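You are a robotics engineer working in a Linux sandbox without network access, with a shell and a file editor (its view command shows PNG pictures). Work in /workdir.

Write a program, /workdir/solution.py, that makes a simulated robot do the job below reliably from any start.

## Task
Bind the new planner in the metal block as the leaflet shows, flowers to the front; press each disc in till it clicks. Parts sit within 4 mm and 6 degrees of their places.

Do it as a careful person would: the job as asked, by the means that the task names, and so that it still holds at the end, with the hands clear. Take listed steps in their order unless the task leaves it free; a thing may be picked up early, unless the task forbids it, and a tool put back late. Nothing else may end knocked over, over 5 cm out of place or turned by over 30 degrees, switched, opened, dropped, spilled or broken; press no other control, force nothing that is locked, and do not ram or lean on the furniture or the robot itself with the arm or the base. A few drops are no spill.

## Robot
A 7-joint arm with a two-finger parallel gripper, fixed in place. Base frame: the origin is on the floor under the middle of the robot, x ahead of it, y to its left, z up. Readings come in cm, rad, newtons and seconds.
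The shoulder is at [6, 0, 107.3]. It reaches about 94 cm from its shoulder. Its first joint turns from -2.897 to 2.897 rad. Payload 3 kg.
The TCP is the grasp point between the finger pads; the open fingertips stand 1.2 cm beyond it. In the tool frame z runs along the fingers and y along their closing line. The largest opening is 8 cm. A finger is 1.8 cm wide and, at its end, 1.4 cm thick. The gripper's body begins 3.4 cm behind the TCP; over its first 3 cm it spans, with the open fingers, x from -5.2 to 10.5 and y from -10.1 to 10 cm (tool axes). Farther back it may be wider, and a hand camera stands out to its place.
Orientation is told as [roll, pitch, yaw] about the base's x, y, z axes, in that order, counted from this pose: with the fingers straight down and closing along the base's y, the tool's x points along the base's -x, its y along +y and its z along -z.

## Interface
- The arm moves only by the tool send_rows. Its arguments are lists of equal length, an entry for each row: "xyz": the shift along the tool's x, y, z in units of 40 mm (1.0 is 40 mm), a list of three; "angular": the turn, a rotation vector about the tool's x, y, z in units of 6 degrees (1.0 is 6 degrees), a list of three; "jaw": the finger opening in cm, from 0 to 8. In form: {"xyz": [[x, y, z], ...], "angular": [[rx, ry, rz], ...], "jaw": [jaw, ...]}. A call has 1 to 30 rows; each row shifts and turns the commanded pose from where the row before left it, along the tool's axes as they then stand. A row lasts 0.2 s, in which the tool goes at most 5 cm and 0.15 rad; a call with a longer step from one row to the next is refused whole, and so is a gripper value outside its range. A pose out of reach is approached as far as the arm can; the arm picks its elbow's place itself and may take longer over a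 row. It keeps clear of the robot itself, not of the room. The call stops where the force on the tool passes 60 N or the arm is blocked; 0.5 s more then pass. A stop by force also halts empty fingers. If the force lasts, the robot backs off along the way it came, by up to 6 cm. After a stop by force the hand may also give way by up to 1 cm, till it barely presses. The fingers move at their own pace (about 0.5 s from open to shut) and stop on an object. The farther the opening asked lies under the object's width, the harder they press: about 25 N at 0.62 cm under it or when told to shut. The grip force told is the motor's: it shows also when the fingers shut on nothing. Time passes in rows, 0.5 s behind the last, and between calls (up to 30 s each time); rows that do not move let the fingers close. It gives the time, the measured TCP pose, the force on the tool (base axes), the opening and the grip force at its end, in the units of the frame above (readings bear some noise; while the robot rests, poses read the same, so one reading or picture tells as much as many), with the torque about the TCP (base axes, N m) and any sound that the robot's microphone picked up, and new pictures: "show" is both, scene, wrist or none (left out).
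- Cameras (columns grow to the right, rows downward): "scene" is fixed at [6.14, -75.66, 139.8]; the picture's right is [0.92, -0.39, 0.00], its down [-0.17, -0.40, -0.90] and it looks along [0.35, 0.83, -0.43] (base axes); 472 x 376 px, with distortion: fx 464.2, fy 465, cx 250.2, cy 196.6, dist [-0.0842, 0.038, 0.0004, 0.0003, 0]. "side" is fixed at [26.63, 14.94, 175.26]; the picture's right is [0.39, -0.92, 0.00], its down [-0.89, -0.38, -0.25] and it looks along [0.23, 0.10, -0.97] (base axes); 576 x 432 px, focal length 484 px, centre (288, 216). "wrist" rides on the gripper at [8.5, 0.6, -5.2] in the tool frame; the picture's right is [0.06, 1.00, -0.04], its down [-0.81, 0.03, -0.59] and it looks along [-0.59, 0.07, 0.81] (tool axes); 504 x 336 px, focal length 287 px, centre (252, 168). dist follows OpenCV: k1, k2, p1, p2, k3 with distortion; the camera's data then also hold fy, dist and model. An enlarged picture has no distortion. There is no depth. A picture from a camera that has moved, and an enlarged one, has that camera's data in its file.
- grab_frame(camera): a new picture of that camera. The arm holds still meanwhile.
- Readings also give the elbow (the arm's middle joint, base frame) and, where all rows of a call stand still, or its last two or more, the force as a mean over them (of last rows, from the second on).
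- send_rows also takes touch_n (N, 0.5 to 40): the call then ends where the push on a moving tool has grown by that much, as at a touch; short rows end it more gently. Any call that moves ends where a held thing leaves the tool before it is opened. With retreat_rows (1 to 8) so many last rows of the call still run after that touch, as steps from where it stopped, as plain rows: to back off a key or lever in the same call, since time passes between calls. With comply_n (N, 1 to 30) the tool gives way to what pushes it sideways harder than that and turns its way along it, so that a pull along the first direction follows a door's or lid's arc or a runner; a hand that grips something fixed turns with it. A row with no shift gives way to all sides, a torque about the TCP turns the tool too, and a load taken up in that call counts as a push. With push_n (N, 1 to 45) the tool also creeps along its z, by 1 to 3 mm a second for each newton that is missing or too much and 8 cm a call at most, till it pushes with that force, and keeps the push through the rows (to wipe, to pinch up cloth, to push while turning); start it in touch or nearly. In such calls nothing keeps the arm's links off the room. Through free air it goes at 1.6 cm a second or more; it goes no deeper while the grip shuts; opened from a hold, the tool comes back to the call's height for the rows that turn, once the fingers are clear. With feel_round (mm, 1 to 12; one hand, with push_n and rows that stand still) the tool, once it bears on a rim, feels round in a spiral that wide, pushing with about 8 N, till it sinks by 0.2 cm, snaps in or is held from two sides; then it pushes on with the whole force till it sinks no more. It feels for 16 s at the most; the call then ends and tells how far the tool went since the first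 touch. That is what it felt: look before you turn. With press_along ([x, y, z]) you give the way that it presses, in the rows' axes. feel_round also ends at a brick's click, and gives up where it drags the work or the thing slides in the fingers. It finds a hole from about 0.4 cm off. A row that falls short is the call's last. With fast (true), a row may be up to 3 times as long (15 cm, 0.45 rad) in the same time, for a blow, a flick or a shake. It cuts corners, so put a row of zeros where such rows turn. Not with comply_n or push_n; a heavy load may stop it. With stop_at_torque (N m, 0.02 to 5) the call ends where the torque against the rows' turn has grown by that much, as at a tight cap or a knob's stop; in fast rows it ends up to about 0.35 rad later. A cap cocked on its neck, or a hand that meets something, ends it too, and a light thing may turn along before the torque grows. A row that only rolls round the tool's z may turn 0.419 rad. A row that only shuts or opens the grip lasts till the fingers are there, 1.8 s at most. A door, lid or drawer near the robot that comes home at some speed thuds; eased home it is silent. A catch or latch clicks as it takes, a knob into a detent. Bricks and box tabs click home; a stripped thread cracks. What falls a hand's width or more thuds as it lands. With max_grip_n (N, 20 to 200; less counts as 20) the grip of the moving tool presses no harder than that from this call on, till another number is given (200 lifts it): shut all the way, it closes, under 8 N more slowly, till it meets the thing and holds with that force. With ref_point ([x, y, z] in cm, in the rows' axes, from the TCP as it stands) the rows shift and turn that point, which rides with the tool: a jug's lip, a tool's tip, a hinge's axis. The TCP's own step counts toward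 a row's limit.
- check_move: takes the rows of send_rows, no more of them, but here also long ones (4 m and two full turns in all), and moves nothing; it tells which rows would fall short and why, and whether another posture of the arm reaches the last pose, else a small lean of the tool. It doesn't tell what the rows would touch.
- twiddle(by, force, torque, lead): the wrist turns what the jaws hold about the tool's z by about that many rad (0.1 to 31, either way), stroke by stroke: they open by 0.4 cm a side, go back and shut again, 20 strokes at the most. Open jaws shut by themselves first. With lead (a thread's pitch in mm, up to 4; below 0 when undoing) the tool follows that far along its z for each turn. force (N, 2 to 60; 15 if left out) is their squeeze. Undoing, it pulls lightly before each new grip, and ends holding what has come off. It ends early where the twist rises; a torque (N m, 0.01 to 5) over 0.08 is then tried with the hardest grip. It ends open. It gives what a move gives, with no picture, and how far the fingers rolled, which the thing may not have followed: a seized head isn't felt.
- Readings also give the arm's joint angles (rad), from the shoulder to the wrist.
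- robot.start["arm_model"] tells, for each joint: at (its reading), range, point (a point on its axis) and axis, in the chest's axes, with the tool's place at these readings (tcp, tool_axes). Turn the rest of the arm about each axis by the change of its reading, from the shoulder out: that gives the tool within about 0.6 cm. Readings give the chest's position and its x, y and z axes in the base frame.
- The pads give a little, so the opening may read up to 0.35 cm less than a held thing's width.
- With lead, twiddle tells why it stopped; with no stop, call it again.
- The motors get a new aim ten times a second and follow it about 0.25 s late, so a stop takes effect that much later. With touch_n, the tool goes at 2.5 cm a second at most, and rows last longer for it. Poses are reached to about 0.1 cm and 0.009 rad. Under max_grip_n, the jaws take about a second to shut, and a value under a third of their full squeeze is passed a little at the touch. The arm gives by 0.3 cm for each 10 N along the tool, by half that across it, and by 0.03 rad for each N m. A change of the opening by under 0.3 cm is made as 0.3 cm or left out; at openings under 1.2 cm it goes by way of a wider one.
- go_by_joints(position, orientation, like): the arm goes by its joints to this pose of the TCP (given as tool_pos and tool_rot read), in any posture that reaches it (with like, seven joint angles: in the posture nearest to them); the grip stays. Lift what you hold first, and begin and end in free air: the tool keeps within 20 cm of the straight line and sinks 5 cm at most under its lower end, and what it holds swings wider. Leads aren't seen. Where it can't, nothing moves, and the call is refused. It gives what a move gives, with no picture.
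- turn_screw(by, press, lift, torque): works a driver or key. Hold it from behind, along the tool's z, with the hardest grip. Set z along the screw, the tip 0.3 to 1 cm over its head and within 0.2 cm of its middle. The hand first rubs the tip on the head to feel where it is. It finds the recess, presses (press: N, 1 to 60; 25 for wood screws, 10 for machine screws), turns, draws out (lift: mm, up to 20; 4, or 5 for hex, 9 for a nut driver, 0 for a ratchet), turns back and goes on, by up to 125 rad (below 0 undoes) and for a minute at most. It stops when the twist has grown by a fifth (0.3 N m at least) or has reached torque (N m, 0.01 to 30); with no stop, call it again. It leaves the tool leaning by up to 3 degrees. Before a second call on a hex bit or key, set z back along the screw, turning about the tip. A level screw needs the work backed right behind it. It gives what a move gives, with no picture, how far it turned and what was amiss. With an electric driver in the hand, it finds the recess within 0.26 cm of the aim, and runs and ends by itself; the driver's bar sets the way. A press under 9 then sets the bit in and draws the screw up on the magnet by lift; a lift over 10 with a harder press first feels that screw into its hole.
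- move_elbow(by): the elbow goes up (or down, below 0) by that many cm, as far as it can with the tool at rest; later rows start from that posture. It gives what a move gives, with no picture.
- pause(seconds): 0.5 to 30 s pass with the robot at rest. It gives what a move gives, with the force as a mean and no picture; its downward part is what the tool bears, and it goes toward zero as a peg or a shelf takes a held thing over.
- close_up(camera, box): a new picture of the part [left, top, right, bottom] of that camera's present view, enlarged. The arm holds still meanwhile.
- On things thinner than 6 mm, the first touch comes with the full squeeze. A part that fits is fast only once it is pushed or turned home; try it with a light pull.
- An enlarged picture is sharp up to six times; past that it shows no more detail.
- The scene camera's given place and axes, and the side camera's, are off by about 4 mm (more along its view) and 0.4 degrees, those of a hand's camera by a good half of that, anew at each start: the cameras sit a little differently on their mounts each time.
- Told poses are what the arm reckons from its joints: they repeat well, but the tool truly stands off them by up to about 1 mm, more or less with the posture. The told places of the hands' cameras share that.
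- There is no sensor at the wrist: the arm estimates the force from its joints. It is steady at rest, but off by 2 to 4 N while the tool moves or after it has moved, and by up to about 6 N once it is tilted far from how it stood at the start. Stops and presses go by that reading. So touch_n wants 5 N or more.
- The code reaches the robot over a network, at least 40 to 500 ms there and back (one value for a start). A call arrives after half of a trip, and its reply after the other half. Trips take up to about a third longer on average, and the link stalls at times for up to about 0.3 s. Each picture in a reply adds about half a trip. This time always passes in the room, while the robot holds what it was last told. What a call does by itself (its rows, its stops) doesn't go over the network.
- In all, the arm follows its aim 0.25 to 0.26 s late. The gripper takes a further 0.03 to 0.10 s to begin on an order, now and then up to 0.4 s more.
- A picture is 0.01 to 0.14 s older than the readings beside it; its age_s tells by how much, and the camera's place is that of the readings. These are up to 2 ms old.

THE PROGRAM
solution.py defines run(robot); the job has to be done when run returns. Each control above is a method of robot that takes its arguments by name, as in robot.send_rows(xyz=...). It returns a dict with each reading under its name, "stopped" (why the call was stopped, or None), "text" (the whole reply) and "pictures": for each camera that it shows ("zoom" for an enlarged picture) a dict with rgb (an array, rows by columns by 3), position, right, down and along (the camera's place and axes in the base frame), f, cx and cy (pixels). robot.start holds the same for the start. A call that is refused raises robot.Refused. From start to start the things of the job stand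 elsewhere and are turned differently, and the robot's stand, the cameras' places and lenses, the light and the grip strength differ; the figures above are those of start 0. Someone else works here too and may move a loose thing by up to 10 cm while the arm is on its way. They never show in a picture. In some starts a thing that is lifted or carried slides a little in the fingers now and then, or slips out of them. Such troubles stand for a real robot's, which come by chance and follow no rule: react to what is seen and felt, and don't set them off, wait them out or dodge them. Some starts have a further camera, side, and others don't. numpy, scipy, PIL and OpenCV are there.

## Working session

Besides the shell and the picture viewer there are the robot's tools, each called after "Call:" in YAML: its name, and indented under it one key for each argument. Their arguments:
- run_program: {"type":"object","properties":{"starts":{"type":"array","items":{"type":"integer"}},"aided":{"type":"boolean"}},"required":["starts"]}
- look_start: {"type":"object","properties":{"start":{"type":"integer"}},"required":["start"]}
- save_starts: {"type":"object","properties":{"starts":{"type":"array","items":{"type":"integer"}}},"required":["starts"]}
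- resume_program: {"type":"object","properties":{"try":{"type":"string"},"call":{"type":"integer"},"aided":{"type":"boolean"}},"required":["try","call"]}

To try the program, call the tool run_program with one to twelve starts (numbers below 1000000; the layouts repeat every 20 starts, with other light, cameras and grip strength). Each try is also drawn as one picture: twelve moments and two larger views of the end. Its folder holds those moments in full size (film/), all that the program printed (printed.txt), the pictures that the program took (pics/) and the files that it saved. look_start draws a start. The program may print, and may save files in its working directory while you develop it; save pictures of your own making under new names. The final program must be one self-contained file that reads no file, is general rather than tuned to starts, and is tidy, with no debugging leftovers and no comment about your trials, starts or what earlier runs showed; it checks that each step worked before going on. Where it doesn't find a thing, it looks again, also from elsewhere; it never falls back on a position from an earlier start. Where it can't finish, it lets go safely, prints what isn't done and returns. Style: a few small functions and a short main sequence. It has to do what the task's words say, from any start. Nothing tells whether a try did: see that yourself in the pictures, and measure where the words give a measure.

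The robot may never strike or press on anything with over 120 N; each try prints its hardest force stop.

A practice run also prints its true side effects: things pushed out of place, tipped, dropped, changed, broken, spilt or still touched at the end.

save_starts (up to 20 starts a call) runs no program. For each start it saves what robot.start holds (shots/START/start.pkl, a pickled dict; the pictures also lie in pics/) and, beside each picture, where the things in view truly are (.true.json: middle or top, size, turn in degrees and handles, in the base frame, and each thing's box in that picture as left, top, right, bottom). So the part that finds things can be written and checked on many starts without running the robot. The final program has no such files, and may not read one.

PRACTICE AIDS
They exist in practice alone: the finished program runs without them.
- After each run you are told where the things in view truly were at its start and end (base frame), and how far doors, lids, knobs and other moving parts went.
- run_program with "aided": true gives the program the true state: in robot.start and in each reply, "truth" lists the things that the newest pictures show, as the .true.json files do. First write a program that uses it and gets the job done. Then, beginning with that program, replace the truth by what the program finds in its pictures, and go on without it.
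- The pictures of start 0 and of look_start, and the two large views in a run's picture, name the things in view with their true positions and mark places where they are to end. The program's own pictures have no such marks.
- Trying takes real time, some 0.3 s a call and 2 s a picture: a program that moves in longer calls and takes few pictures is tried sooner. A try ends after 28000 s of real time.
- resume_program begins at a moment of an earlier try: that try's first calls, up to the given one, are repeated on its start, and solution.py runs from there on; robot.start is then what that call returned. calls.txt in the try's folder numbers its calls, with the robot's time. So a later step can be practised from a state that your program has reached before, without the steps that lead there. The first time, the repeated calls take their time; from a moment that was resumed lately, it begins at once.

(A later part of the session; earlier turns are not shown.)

Call:
run_program:
  starts: [308,312,313,314,315,316,317,318,319,322,323,328]
  aided: true

```text
start 308: the program ran to its end; ended at 829 s after 508 calls; force stops 0; side effects: none; picture: runs/047_start308/film.png
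truly, at the start (base frame, cm): binding block middle [39.4, 57.1, 77.4], turned -134.0 degrees; front cover middle [20.3, 75.8, 81.6], turned -41.0 degrees; pink section middle [15.2, 70.0, 81.3], turned 139.0 degrees; yellow section middle [22.9, 78.8, 81.3], turned -41.0 degrees; blue section middle [25.5, 81.8, 81.3], turned -41.0 degrees; back cover middle [17.7, 72.8, 81.6], turned -41.0 degrees; binding disc middle [57.8, 36.4, 77.6], turned 1.0 degrees; binding disc middle [60.9, 36.4, 77.6], turned 1.0 degrees; binding disc middle [73.0, 36.6, 77.6], turned 1.0 degrees; binding disc middle [70.0, 36.5, 77.6], turned -179.0 degrees; binding disc middle [66.9, 36.5, 77.6], turned 1.0 degrees; binding disc middle [54.8, 36.3, 77.6], turned -179.0 degrees; binding disc middle [63.9, 36.4, 77.6], turned -179.0 degrees; disc rack middle [63.9, 36.4, 75.9], turned 1.0 degrees
truly, at the end (base frame, cm): binding block middle [39.4, 57.0, 77.4], turned -134.0 degrees; front cover middle [16.2, 71.1, 81.6], turned -42.0 degrees; pink section middle [11.2, 65.4, 81.3], turned 138.0 degrees; yellow section middle [19.0, 74.1, 81.3], turned -42.0 degrees; blue section middle [40.5, 57.0, 83.6], turned -134.0 degrees; back cover middle [40.5, 55.9, 81.6], turned -134.0 degrees; binding disc middle [57.8, 36.4, 77.6], turned 1.0 degrees; binding disc middle [60.9, 36.4, 77.6], turned 1.0 degrees; binding disc middle [73.0, 36.6, 77.6], turned 1.0 degrees; binding disc middle [70.0, 36.5, 77.6], turned -179.0 degrees; binding disc middle [66.9, 36.5, 77.6], turned 1.0 degrees; binding disc middle [54.8, 36.3, 77.6], turned -179.0 degrees; binding disc middle [63.9, 36.4, 77.6], turned -179.0 degrees; page rack middle [16.3, 71.2, 76.6], turned -42.0 degrees
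The yellow section: it did not enter its slot.
The yellow section: it did not enter its slot.
The yellow section: it did not enter its slot.
The yellow section: it did not enter its slot.
Stopped: the yellow section is not in its slot. Not done: yellow section, pink section, front cover, gold disc, gold disc, gold disc, gold disc, red disc, red disc, red disc.

start 312: the program ran to its end; ended at 336 s after 192 calls; force stops 0; side effects: none; picture: runs/047_start312/film.png
truly, at the start (base frame, cm): binding block middle [38.3, 55.2, 77.0], turned 53.0 degrees; front cover middle [16.4, 72.4, 81.1], turned -50.0 degrees; pink section middle [19.4, 74.9, 80.8], turned -50.0 degrees; yellow section middle [10.6, 67.5, 80.8], turned 130.0 degrees; blue section middle [22.3, 77.4, 80.8], turned -50.0 degrees; back cover middle [13.4, 69.9, 81.1], turned -50.0 degrees; binding disc middle [57.0, 46.0, 77.2], turned 114.0 degrees; binding disc middle [60.5, 37.8, 77.2], turned 111.0 degrees; binding disc middle [58.1, 43.3, 77.2], turned 114.0 degrees; binding disc middle [61.7, 35.1, 77.2], turned -66.0 degrees; binding disc middle [64.1, 29.6, 77.2], turned -66.0 degrees; binding disc middle [59.3, 40.5, 77.2], turned -66.0 degrees; binding disc middle [62.9, 32.4, 77.2], turned -66.0 degrees; disc rack middle [60.5, 37.8, 75.4], turned -66.0 degrees
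truly, at the end (base frame, cm): binding block middle [38.7, 55.7, 77.0], turned 53.0 degrees; front cover middle [16.3, 72.3, 81.1], turned -50.0 degrees; pink section middle [19.3, 74.8, 80.8], turned -50.0 degrees; yellow section middle [10.5, 67.4, 80.8], turned 130.0 degrees; blue section middle [22.2, 77.3, 80.8], turned -50.0 degrees; back cover middle [12.5, 70.9, 82.5], turned -50.0 degrees; binding disc middle [57.0, 46.0, 77.2], turned 114.0 degrees; binding disc middle [60.5, 37.8, 77.2], turned 111.0 degrees; binding disc middle [58.1, 43.3, 77.2], turned 114.0 degrees; binding disc middle [61.7, 35.1, 77.2], turned -66.0 degrees; binding disc middle [64.1, 29.6, 77.2], turned -66.0 degrees; binding disc middle [59.3, 40.5, 77.2], turned -66.0 degrees; binding disc middle [62.9, 32.4, 77.2], turned -66.0 degrees; page rack middle [16.3, 72.3, 76.2], turned -50.0 degrees; leaflet middle [65.3, 67.8, 87.4], turned -33.0 degrees
The back cover: it did not enter its slot.
The back cover: the fingers met something.
The back cover: it was not where it had been seen.
The back cover: it was not where it had been seen.
Stopped: the back cover is not in its slot. Not done: back cover, blue section, yellow section, pink section, front cover, gold disc, gold disc, gold disc, gold disc, red disc, red disc, red disc.

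start 313: the program ran to its end; ended at 692 s after 428 calls; force stops 0; side effects: none; picture: runs/047_start313/film.png
truly, at the start (base frame, cm): binding block middle [73.4, 21.4, 76.6], turned 105.0 degrees; front cover middle [66.1, 48.3, 80.6], turned -85.0 degrees; pink section middle [69.9, 48.7, 80.3], turned -85.0 degrees; yellow section middle [58.8, 47.7, 80.3], turned 95.0 degrees; blue section middle [73.6, 49.0, 80.3], turned -85.0 degrees; back cover middle [62.4, 48.0, 80.6], turned -85.0 degrees; binding disc middle [72.7, -5.5, 76.8], turned 134.0 degrees; binding disc middle [68.7, -1.4, 76.8], turned 134.0 degrees; binding disc middle [64.7, 2.7, 76.8], turned 134.0 degrees; binding disc middle [62.7, 4.8, 76.8], turned 134.0 degrees; binding disc middle [66.7, 0.6, 76.8], turned 134.0 degrees; binding disc middle [74.7, -7.6, 76.8], turned 134.0 degrees; binding disc middle [70.7, -3.5, 76.8], turned -47.0 degrees; disc rack middle [68.7, -1.4, 75.2], turned -46.0 degrees
truly, at the end (base frame, cm): binding block middle [73.4, 21.4, 76.6], turned 105.0 degrees; front cover middle [74.7, 21.8, 80.6], turned 105.0 degrees; pink section middle [74.1, 21.7, 81.0], turned -75.0 degrees; yellow section middle [73.4, 21.5, 81.0], turned 105.0 degrees; blue section middle [72.6, 21.3, 81.0], turned -75.0 degrees; back cover middle [71.9, 21.0, 80.6], turned -75.0 degrees; binding disc middle [72.8, 23.8, 87.2], turned 105.0 degrees; binding disc middle [74.6, 16.9, 87.2], turned 106.0 degrees; binding disc middle [71.5, 28.3, 87.2], turned 106.0 degrees; binding disc middle [72.2, 26.0, 87.2], turned 105.0 degrees; binding disc middle [74.0, 19.2, 87.2], turned 106.0 degrees; binding disc middle [73.4, 21.5, 87.2], turned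 106.0 degrees; binding disc middle [75.3, 14.7, 87.2], turned -74.0 degrees; leaflet middle [94.3, 34.5, 86.6], turned -72.0 degrees; disc rack middle [68.7, -1.4, 75.2], turned -46.0 degrees; page rack middle [65.0, 48.4, 75.9], turned -84.0 degrees

start 314: the program ran to its end; ended at 710 s after 427 calls; force stops 0; side effects: none; picture: runs/047_start314/film.png
truly, at the start (base frame, cm): binding block middle [32.3, 48.6, 76.2], turned -137.0 degrees; front cover middle [16.7, 69.1, 80.5], turned -62.0 degrees; pink section middle [23.8, 72.8, 80.1], turned 118.0 degrees; yellow section middle [9.8, 65.5, 80.1], turned 118.0 degrees; blue section middle [20.3, 71.0, 80.1], turned 118.0 degrees; back cover middle [13.2, 67.2, 80.5], turned -62.0 degrees; binding disc middle [44.5, 42.3, 76.4], turned 158.0 degrees; binding disc middle [55.8, 37.9, 76.4], turned -19.0 degrees; binding disc middle [47.3, 41.2, 76.4], turned 158.0 degrees; binding disc middle [58.7, 36.7, 76.4], turned 158.0 degrees; binding disc middle [50.2, 40.1, 76.4], turned 158.0 degrees; binding disc middle [61.5, 35.6, 76.4], turned 158.0 degrees; binding disc middle [53.0, 39.0, 76.4], turned 158.0 degrees; disc rack middle [53.0, 39.0, 74.7], turned -22.0 degrees
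truly, at the end (base frame, cm): binding block middle [32.3, 48.6, 76.2], turned -137.0 degrees; front cover middle [31.2, 49.8, 80.5], turned -137.0 degrees; pink section middle [31.8, 49.2, 80.8], turned 43.0 degrees; yellow section middle [32.4, 48.6, 80.8], turned 43.0 degrees; blue section middle [32.9, 48.0, 80.8], turned 43.0 degrees; back cover middle [33.4, 47.4, 80.5], turned -137.0 degrees; binding disc middle [26.8, 43.5, 87.5], turned -137.0 degrees; binding disc middle [36.0, 52.0, 87.5], turned 43.0 degrees; binding disc middle [30.5, 46.9, 87.5], turned -137.0 degrees; binding disc middle [32.4, 48.6, 87.5], turned -137.0 degrees; binding disc middle [34.2, 50.3, 87.5], turned -137.0 degrees; binding disc middle [28.7, 45.2, 87.5], turned -137.0 degrees; binding disc middle [37.9, 53.7, 87.5], turned -137.0 degrees; page rack middle [16.7, 69.1, 75.4], turned -62.0 degrees; leaflet middle [57.0, 74.7, 87.9], turned -44.0 degrees; disc rack middle [53.0, 39.0, 74.7], turned -22.0 degrees

start 315: the program ran to its end; ended at 765 s after 435 calls; force stops 0; side effects: none; picture: runs/047_start315/film.png
truly, at the start (base frame, cm): binding block middle [43.6, 56.0, 75.6], turned 45.0 degrees; front cover middle [24.0, 69.7, 79.8], turned -60.0 degrees; pink section middle [34.4, 75.7, 79.5], turned 120.0 degrees; yellow section middle [20.7, 67.8, 79.5], turned 120.0 degrees; blue section middle [31.0, 73.7, 79.5], turned 120.0 degrees; back cover middle [27.4, 71.7, 79.8], turned -60.0 degrees; binding disc middle [48.3, 31.1, 75.8], turned 129.0 degrees; binding disc middle [54.1, 24.0, 75.8], turned 129.0 degrees; binding disc middle [50.2, 28.8, 75.8], turned 129.0 degrees; binding disc middle [58.0, 19.3, 75.8], turned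 129.0 degrees; binding disc middle [56.0, 21.7, 75.8], turned 130.0 degrees; binding disc middle [59.9, 16.9, 75.8], turned 127.0 degrees; binding disc middle [52.2, 26.4, 75.8], turned -49.0 degrees; disc rack middle [54.1, 24.0, 74.0], turned -51.0 degrees; page rack middle [27.5, 71.8, 74.8], turned -60.0 degrees
truly, at the end (base frame, cm): binding block middle [43.6, 56.0, 75.6], turned 45.0 degrees; front cover middle [44.6, 55.0, 79.8], turned 45.0 degrees; pink section middle [44.2, 55.4, 80.1], turned 45.0 degrees; yellow section middle [43.6, 56.0, 80.1], turned 45.0 degrees; blue section middle [43.0, 56.5, 80.1], turned 45.0 degrees; back cover middle [42.5, 57.1, 79.8], turned -135.0 degrees; binding disc middle [45.4, 57.7, 86.8], turned -135.0 degrees; binding disc middle [40.1, 52.4, 86.8], turned -135.0 degrees; binding disc middle [48.9, 61.3, 86.8], turned -135.0 degrees; binding disc middle [43.6, 56.0, 86.8], turned -135.0 degrees; binding disc middle [38.3, 50.7, 86.8], turned -135.0 degrees; binding disc middle [47.2, 59.5, 86.8], turned -135.0 degrees; binding disc middle [41.8, 54.2, 86.8], turned 46.0 degrees; page rack middle [27.3, 71.5, 74.8], turned -60.0 degrees; leaflet middle [69.7, 67.3, 85.7], turned -56.0 degrees

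start 316: the program ran to its end; ended at 693 s after 424 calls; force stops 0; side effects: none; picture: runs/047_start316/film.png
truly, at the start (base frame, cm): binding block middle [33.9, 42.4, 76.5], turned 90.0 degrees; front cover middle [8.3, 62.7, 80.6], turned -56.0 degrees; pink section middle [14.8, 67.2, 80.3], turned 124.0 degrees; yellow section middle [11.6, 65.0, 80.3], turned -56.0 degrees; blue section middle [2.0, 58.4, 80.3], turned -56.0 degrees; back cover middle [5.1, 60.5, 80.6], turned -56.0 degrees; binding disc middle [54.1, 27.0, 76.7], turned -42.0 degrees; binding disc middle [56.4, 25.0, 76.7], turned -42.0 degrees; binding disc middle [47.5, 33.0, 76.7], turned 140.0 degrees; binding disc middle [45.3, 35.0, 76.7], turned -42.0 degrees; binding disc middle [58.6, 23.0, 76.7], turned -42.0 degrees; binding disc middle [49.7, 31.0, 76.7], turned -42.0 degrees; binding disc middle [51.9, 29.0, 76.7], turned 138.0 degrees; leaflet middle [50.2, 62.3, 87.3], turned -55.0 degrees; disc rack middle [51.9, 29.0, 74.9], turned -42.0 degrees
truly, at the end (base frame, cm): binding block middle [33.9, 42.4, 76.5], turned 90.0 degrees; front cover middle [35.3, 42.4, 80.6], turned 90.0 degrees; pink section middle [34.6, 42.4, 81.0], turned 90.0 degrees; yellow section middle [33.8, 42.3, 81.0], turned -90.0 degrees; blue section middle [33.1, 42.4, 81.0], turned -90.0 degrees; back cover middle [32.4, 42.4, 80.6], turned -90.0 degrees; binding disc middle [33.8, 39.9, 87.5], turned 90.0 degrees; binding disc middle [33.8, 42.3, 87.5], turned 90.0 degrees; binding disc middle [33.8, 49.7, 87.5], turned -90.0 degrees; binding disc middle [33.8, 47.2, 87.5], turned 90.0 degrees; binding disc middle [33.8, 44.8, 87.5], turned 90.0 degrees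; binding disc middle [33.8, 37.4, 87.5], turned 90.0 degrees; binding disc middle [33.8, 35.0, 87.5], turned -90.0 degrees; leaflet middle [50.2, 62.3, 87.3], turned -55.0 degrees; page rack middle [8.2, 62.7, 75.7], turned -55.0 degrees; disc rack middle [51.9, 29.0, 74.9], turned -42.0 degrees

start 317: the program ran to its end; ended at 688 s after 444 calls; force stops 0; side effects: none; picture: runs/047_start317/film.png
truly, at the start (base frame, cm): binding block middle [17.8, 56.1, 77.3], turned 38.0 degrees; front cover middle [2.2, 69.1, 81.7], turned -18.0 degrees; pink section middle [1.0, 65.3, 81.3], turned 162.0 degrees; yellow section middle [4.6, 76.9, 81.3], turned -18.0 degrees; blue section middle [5.8, 80.8, 81.3], turned -18.0 degrees; back cover middle [3.4, 72.9, 81.7], turned -18.0 degrees; binding disc middle [31.3, 47.1, 77.5], turned -34.0 degrees; binding disc middle [39.1, 41.8, 77.5], turned -34.0 degrees; binding disc middle [33.9, 45.4, 77.5], turned -34.0 degrees; binding disc middle [44.3, 38.3, 77.5], turned -34.0 degrees; binding disc middle [36.7, 43.8, 77.5], turned -35.0 degrees; binding disc middle [47.0, 36.6, 77.5], turned -34.0 degrees; binding disc middle [41.7, 40.1, 77.5], turned -34.0 degrees; disc rack middle [39.2, 42.0, 75.7], turned -34.0 degrees
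truly, at the end (base frame, cm): binding block middle [17.8, 56.1, 77.3], turned 38.0 degrees; front cover middle [18.8, 54.8, 81.7], turned 38.0 degrees; pink section middle [18.2, 55.5, 82.0], turned 38.0 degrees; yellow section middle [17.8, 56.1, 82.0], turned -142.0 degrees; blue section middle [17.2, 56.8, 82.0], turned -142.0 degrees; back cover middle [16.7, 57.4, 81.7], turned -142.0 degrees; binding disc middle [23.8, 60.9, 88.9], turned 38.0 degrees; binding disc middle [13.7, 53.0, 88.9], turned 38.0 degrees; binding disc middle [19.8, 57.7, 88.9], turned 38.0 degrees; binding disc middle [17.7, 56.1, 88.9], turned 38.0 degrees; binding disc middle [11.7, 51.4, 88.9], turned 38.0 degrees; binding disc middle [21.8, 59.3, 88.9], turned 38.0 degrees; binding disc middle [15.7, 54.6, 88.9], turned 38.0 degrees; page rack middle [3.3, 72.6, 76.5], turned -19.0 degrees; leaflet middle [35.8, 87.1, 87.4], turned -27.0 degrees

start 318: the program ran to its end; ended at 1328 s after 669 calls; force stops 0; side effects: none; picture: runs/047_start318/film.png
truly, at the start (base frame, cm): binding block middle [35.7, 44.1, 77.4], turned 46.0 degrees; front cover middle [23.9, 74.0, 81.9], turned -51.0 degrees; pink section middle [27.3, 76.7, 81.5], turned -51.0 degrees; yellow section middle [17.5, 68.8, 81.5], turned 129.0 degrees; blue section middle [30.5, 79.4, 81.5], turned -51.0 degrees; back cover middle [20.7, 71.3, 81.9], turned -51.0 degrees; binding disc middle [48.5, 25.0, 77.6], turned -55.0 degrees; binding disc middle [56.1, 14.4, 77.6], turned -55.0 degrees; binding disc middle [50.4, 22.4, 77.6], turned -55.0 degrees; binding disc middle [58.0, 11.8, 77.6], turned -55.0 degrees; binding disc middle [52.3, 19.7, 77.6], turned -55.0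 degrees; binding disc middle [59.9, 9.1, 77.6], turned -55.0 degrees; binding disc middle [54.2, 17.1, 77.6], turned -55.0 degrees; page rack middle [24.0, 74.1, 76.5], turned -51.0 degrees
truly, at the end (base frame, cm): binding block middle [37.1, 46.5, 77.4], turned 45.0 degrees; front cover middle [38.4, 45.4, 81.9], turned 45.0 degrees; pink section middle [37.8, 45.9, 82.3], turned -135.0 degrees; yellow section middle [37.1, 46.7, 82.3], turned 45.0 degrees; blue section middle [36.5, 47.1, 82.3], turned -135.0 degrees; back cover middle [35.9, 47.7, 81.9], turned -135.0 degrees; binding disc middle [38.5, 24.5, 75.0], turned -16.0 degrees; binding disc middle [56.4, 14.3, 77.6], turned -55.0 degrees; binding disc middle [38.8, 48.7, 89.4], turned 45.0 degrees; binding disc middle [58.2, 11.6, 77.6], turned -55.0 degrees; binding disc middle [35.0, 44.9, 89.4], turned 45.0 degrees; binding disc middle [60.1, 9.0, 77.6], turned -55.0 degrees; binding disc middle [31.3, 41.2, 89.4], turned 46.0 degrees; page rack middle [23.4, 73.4, 76.5], turned -52.0 degrees
A gold disc: it slipped from the fingers.
A gold disc: the hand did not get there.
A gold disc: it slipped from the fingers.
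A gold disc: it did not enter the holder.
Stopped: the missing disc was not found. Not done: gold disc, red disc, red disc, red disc.

start 319: the program ran to its end; ended at 873 s after 415 calls; force stops 0; side effects: none; picture: runs/047_start319/film.png
truly, at the start (base frame, cm): binding block middle [24.2, 49.9, 75.8], turned 114.0 degrees; front cover middle [8.3, 71.5, 80.0], turned -55.0 degrees; pink section middle [14.9, 76.1, 79.7], turned 125.0 degrees; yellow section middle [1.9, 67.1, 79.7], turned 125.0 degrees; blue section middle [11.6, 73.8, 79.7], turned 125.0 degrees; back cover middle [5.1, 69.2, 80.0], turned -55.0 degrees; binding disc middle [49.8, 37.1, 76.0], turned -64.0 degrees; binding disc middle [44.4, 48.1, 76.0], turned -64.0 degrees; binding disc middle [51.1, 34.3, 76.0], turned -64.0 degrees; binding disc middle [52.5, 31.6, 76.0], turned 116.0 degrees; binding disc middle [47.1, 42.6, 76.0], turned 116.0 degrees; binding disc middle [45.8, 45.3, 76.0], turned -64.0 degrees; binding disc middle [48.4, 39.8, 76.0], turned 116.0 degrees; disc rack middle [48.4, 39.8, 74.2], turned -64.0 degrees
truly, at the end (base frame, cm): binding block middle [24.2, 49.9, 75.8], turned 114.0 degrees; front cover middle [25.7, 50.6, 80.0], turned 114.0 degrees; pink section middle [24.9, 50.2, 80.4], turned 114.0 degrees; yellow section middle [24.2, 49.9, 80.4], turned 114.0 degrees; blue section middle [23.5, 49.5, 80.4], turned 114.0 degrees; back cover middle [22.7, 49.2, 80.0], turned -66.0 degrees; binding disc middle [25.2, 47.6, 87.0], turned 115.0 degrees; binding disc middle [22.1, 54.5, 87.0], turned 115.0 degrees; binding disc middle [21.1, 56.8, 87.0], turned 115.0 degrees; binding disc middle [24.2, 49.9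, 87.0], turned -65.0 degrees; binding disc middle [23.2, 52.2, 87.0], turned -65.0 degrees; binding disc middle [26.3, 45.3, 87.0], turned 115.0 degrees; binding disc middle [27.3, 43.0, 87.0], turned -65.0 degrees; page rack middle [8.3, 71.5, 75.0], turned -55.0 degrees

start 322: the program ran to its end; ended at 231 s after 144 calls; force stops 0; side effects: none; picture: runs/047_start322/film.png
truly, at the start (base frame, cm): binding block middle [38.2, 48.1, 76.1], turned 12.0 degrees; front cover middle [24.2, 74.8, 80.6], turned -10.0 degrees; pink section middle [22.7, 66.7, 80.2], turned -10.0 degrees; yellow section middle [25.7, 83.3, 80.2], turned -10.0 degrees; blue section middle [25.0, 79.1, 80.2], turned 170.0 degrees; back cover middle [23.4, 70.7, 80.6], turned -10.0 degrees; binding disc middle [62.9, 39.3, 76.3], turned -74.0 degrees; binding disc middle [66.5, 26.7, 76.3], turned -74.0 degrees; binding disc middle [63.8, 36.1, 76.3], turned -74.0 degrees; binding disc middle [67.3, 23.5, 76.3], turned -74.0 degrees; binding disc middle [64.7, 33.0, 76.3], turned -74.0 degrees; binding disc middle [68.2, 20.4, 76.3], turned -74.0 degrees; binding disc middle [65.6, 29.8, 76.3], turned -74.0 degrees
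truly, at the end (base frame, cm): binding block middle [38.2, 48.1, 76.1], turned 12.0 degrees; front cover middle [22.8, 67.5, 80.6], turned -11.0 degrees; pink section middle [21.3, 59.3, 80.3], turned -11.0 degrees; yellow section middle [24.5, 76.1, 80.2], turned -11.0 degrees; blue section middle [23.2, 69.9, 82.7], turned 169.0 degrees; back cover middle [37.8, 49.6, 80.6], turned -168.0 degrees; binding disc middle [62.9, 39.3, 76.3], turned -74.0 degrees; binding disc middle [66.5, 26.7, 76.3], turned -74.0 degrees; binding disc middle [63.8, 36.1, 76.3], turned -74.0 degrees; binding disc middle [67.3, 23.5, 76.3], turned -74.0 degrees; binding disc middle [64.7, 33.0, 76.3], turned -74.0 degrees; binding disc middle [68.2, 20.4, 76.3], turned -74.0 degrees; binding disc middle [65.6, 29.8, 76.3], turned -74.0 degrees; page rack middle [22.9, 67.8, 75.2], turned -11.0 degrees
The blue section: it slipped from the fingers.
Stopped: the blue section was not found. Not done: blue section, yellow section, pink section, front cover, gold disc, gold disc, gold disc, gold disc, red disc, red disc, red disc.

start 323: the program ran to its end; ended at 671 s after 421 calls; force stops 0; side effects: none; picture: runs/047_start323/film.png
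truly, at the start (base frame, cm): binding block middle [30.0, 75.0, 76.0], turned 173.0 degrees; front cover middle [-0.9, 67.6, 80.2], turned 0.0 degrees; pink section middle [-0.9, 71.6, 79.9], turned 0.0 degrees; yellow section middle [-0.9, 75.5, 79.9], turned 0.0 degrees; blue section middle [-1.0, 59.9, 79.9], turned 180.0 degrees; back cover middle [-1.0, 63.7, 80.2], turned 0.0 degrees; binding disc middle [35.4, 52.8, 76.2], turned 176.0 degrees; binding disc middle [41.4, 52.4, 76.2], turned 176.0 degrees; binding disc middle [38.4, 52.6, 76.2], turned 176.0 degrees; binding disc middle [50.4, 51.8, 76.2], turned 176.0 degrees; binding disc middle [47.4, 52.0, 76.2], turned -2.0 degrees; binding disc middle [44.4, 52.2, 76.2], turned -4.0 degrees; binding disc middle [53.4, 51.6, 76.2], turned -4.0 degrees; page rack middle [-0.9, 67.7, 75.3], turned 0.0 degrees
truly, at the end (base frame, cm): binding block middle [30.0, 75.0, 76.0], turned 173.0 degrees; front cover middle [30.2, 76.5, 80.2], turned 173.0 degrees; pink section middle [30.1, 75.9, 80.6], turned -7.0 degrees; yellow section middle [30.0, 75.0, 80.6], turned -7.0 degrees; blue section middle [29.9, 74.3, 80.6], turned 173.0 degrees; back cover middle [29.8, 73.5, 80.2], turned -7.0 degrees; binding disc middle [32.4, 74.7, 87.1], turned 173.0 degrees; binding disc middle [30.0, 75.0, 87.1], turned 173.0 degrees; binding disc middle [37.3, 74.1, 87.1], turned 173.0 degrees; binding disc middle [25.1, 75.6, 87.1], turned 173.0 degrees; binding disc middle [27.5, 75.3, 87.1], turned -7.0 degrees; binding disc middle [34.9, 74.4, 87.1], turned -7.0 degrees; binding disc middle [22.6, 75.9, 87.1], turned -7.0 degrees; leaflet middle [33.4, 99.9, 87.8], turned 5.0 degrees; disc rack middle [43.9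, 52.2, 74.5], turned -4.0 degrees; page rack middle [-0.9, 67.4, 75.3], turned 0.0 degrees

start 328: the program ran to its end; ended at 673 s after 430 calls; force stops 0; side effects: none; picture: runs/047_start328/film.png
truly, at the start (base frame, cm): binding block middle [39.4, 57.1, 77.4], turned -134.0 degrees; front cover middle [20.3, 75.8, 81.6], turned -41.0 degrees; pink section middle [15.2, 70.0, 81.3], turned 139.0 degrees; yellow section middle [22.9, 78.8, 81.3], turned -41.0 degrees; blue section middle [25.5, 81.8, 81.3], turned -41.0 degrees; back cover middle [17.7, 72.8, 81.6], turned -41.0 degrees; binding disc middle [57.8, 36.4, 77.6], turned 1.0 degrees; binding disc middle [60.9, 36.4, 77.6], turned 1.0 degrees; binding disc middle [73.0, 36.6, 77.6], turned 1.0 degrees; binding disc middle [70.0, 36.5, 77.6], turned -179.0 degrees; binding disc middle [66.9, 36.5, 77.6], turned 1.0 degrees; binding disc middle [54.8, 36.3, 77.6], turned -179.0 degrees; binding disc middle [63.9, 36.4, 77.6], turned -179.0 degrees
truly, at the end (base frame, cm): binding block middle [39.4, 57.1, 77.4], turned -134.0 degrees; front cover middle [38.3, 58.2, 81.6], turned -134.0 degrees; pink section middle [38.9, 57.6, 82.0], turned 46.0 degrees; yellow section middle [39.5, 57.0, 82.0], turned -134.0 degrees; blue section middle [40.0, 56.5, 82.0], turned -134.0 degrees; back cover middle [40.6, 56.0, 81.6], turned -134.0 degrees; binding disc middle [37.8, 55.3, 88.6], turned 46.0 degrees; binding disc middle [42.9, 60.6, 88.6], turned 46.0 degrees; binding disc middle [34.3, 51.7, 88.6], turned 46.0 degrees; binding disc middle [39.5, 57.0, 88.6], turned -134.0 degrees; binding disc middle [41.2, 58.8, 88.6], turned 46.0 degrees; binding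 disc middle [36.0, 53.5, 88.6], turned -133.0 degrees; binding disc middle [44.7, 62.4, 88.6], turned -134.0 degrees; page rack middle [20.0, 75.6, 76.6], turned -39.0 degrees
```

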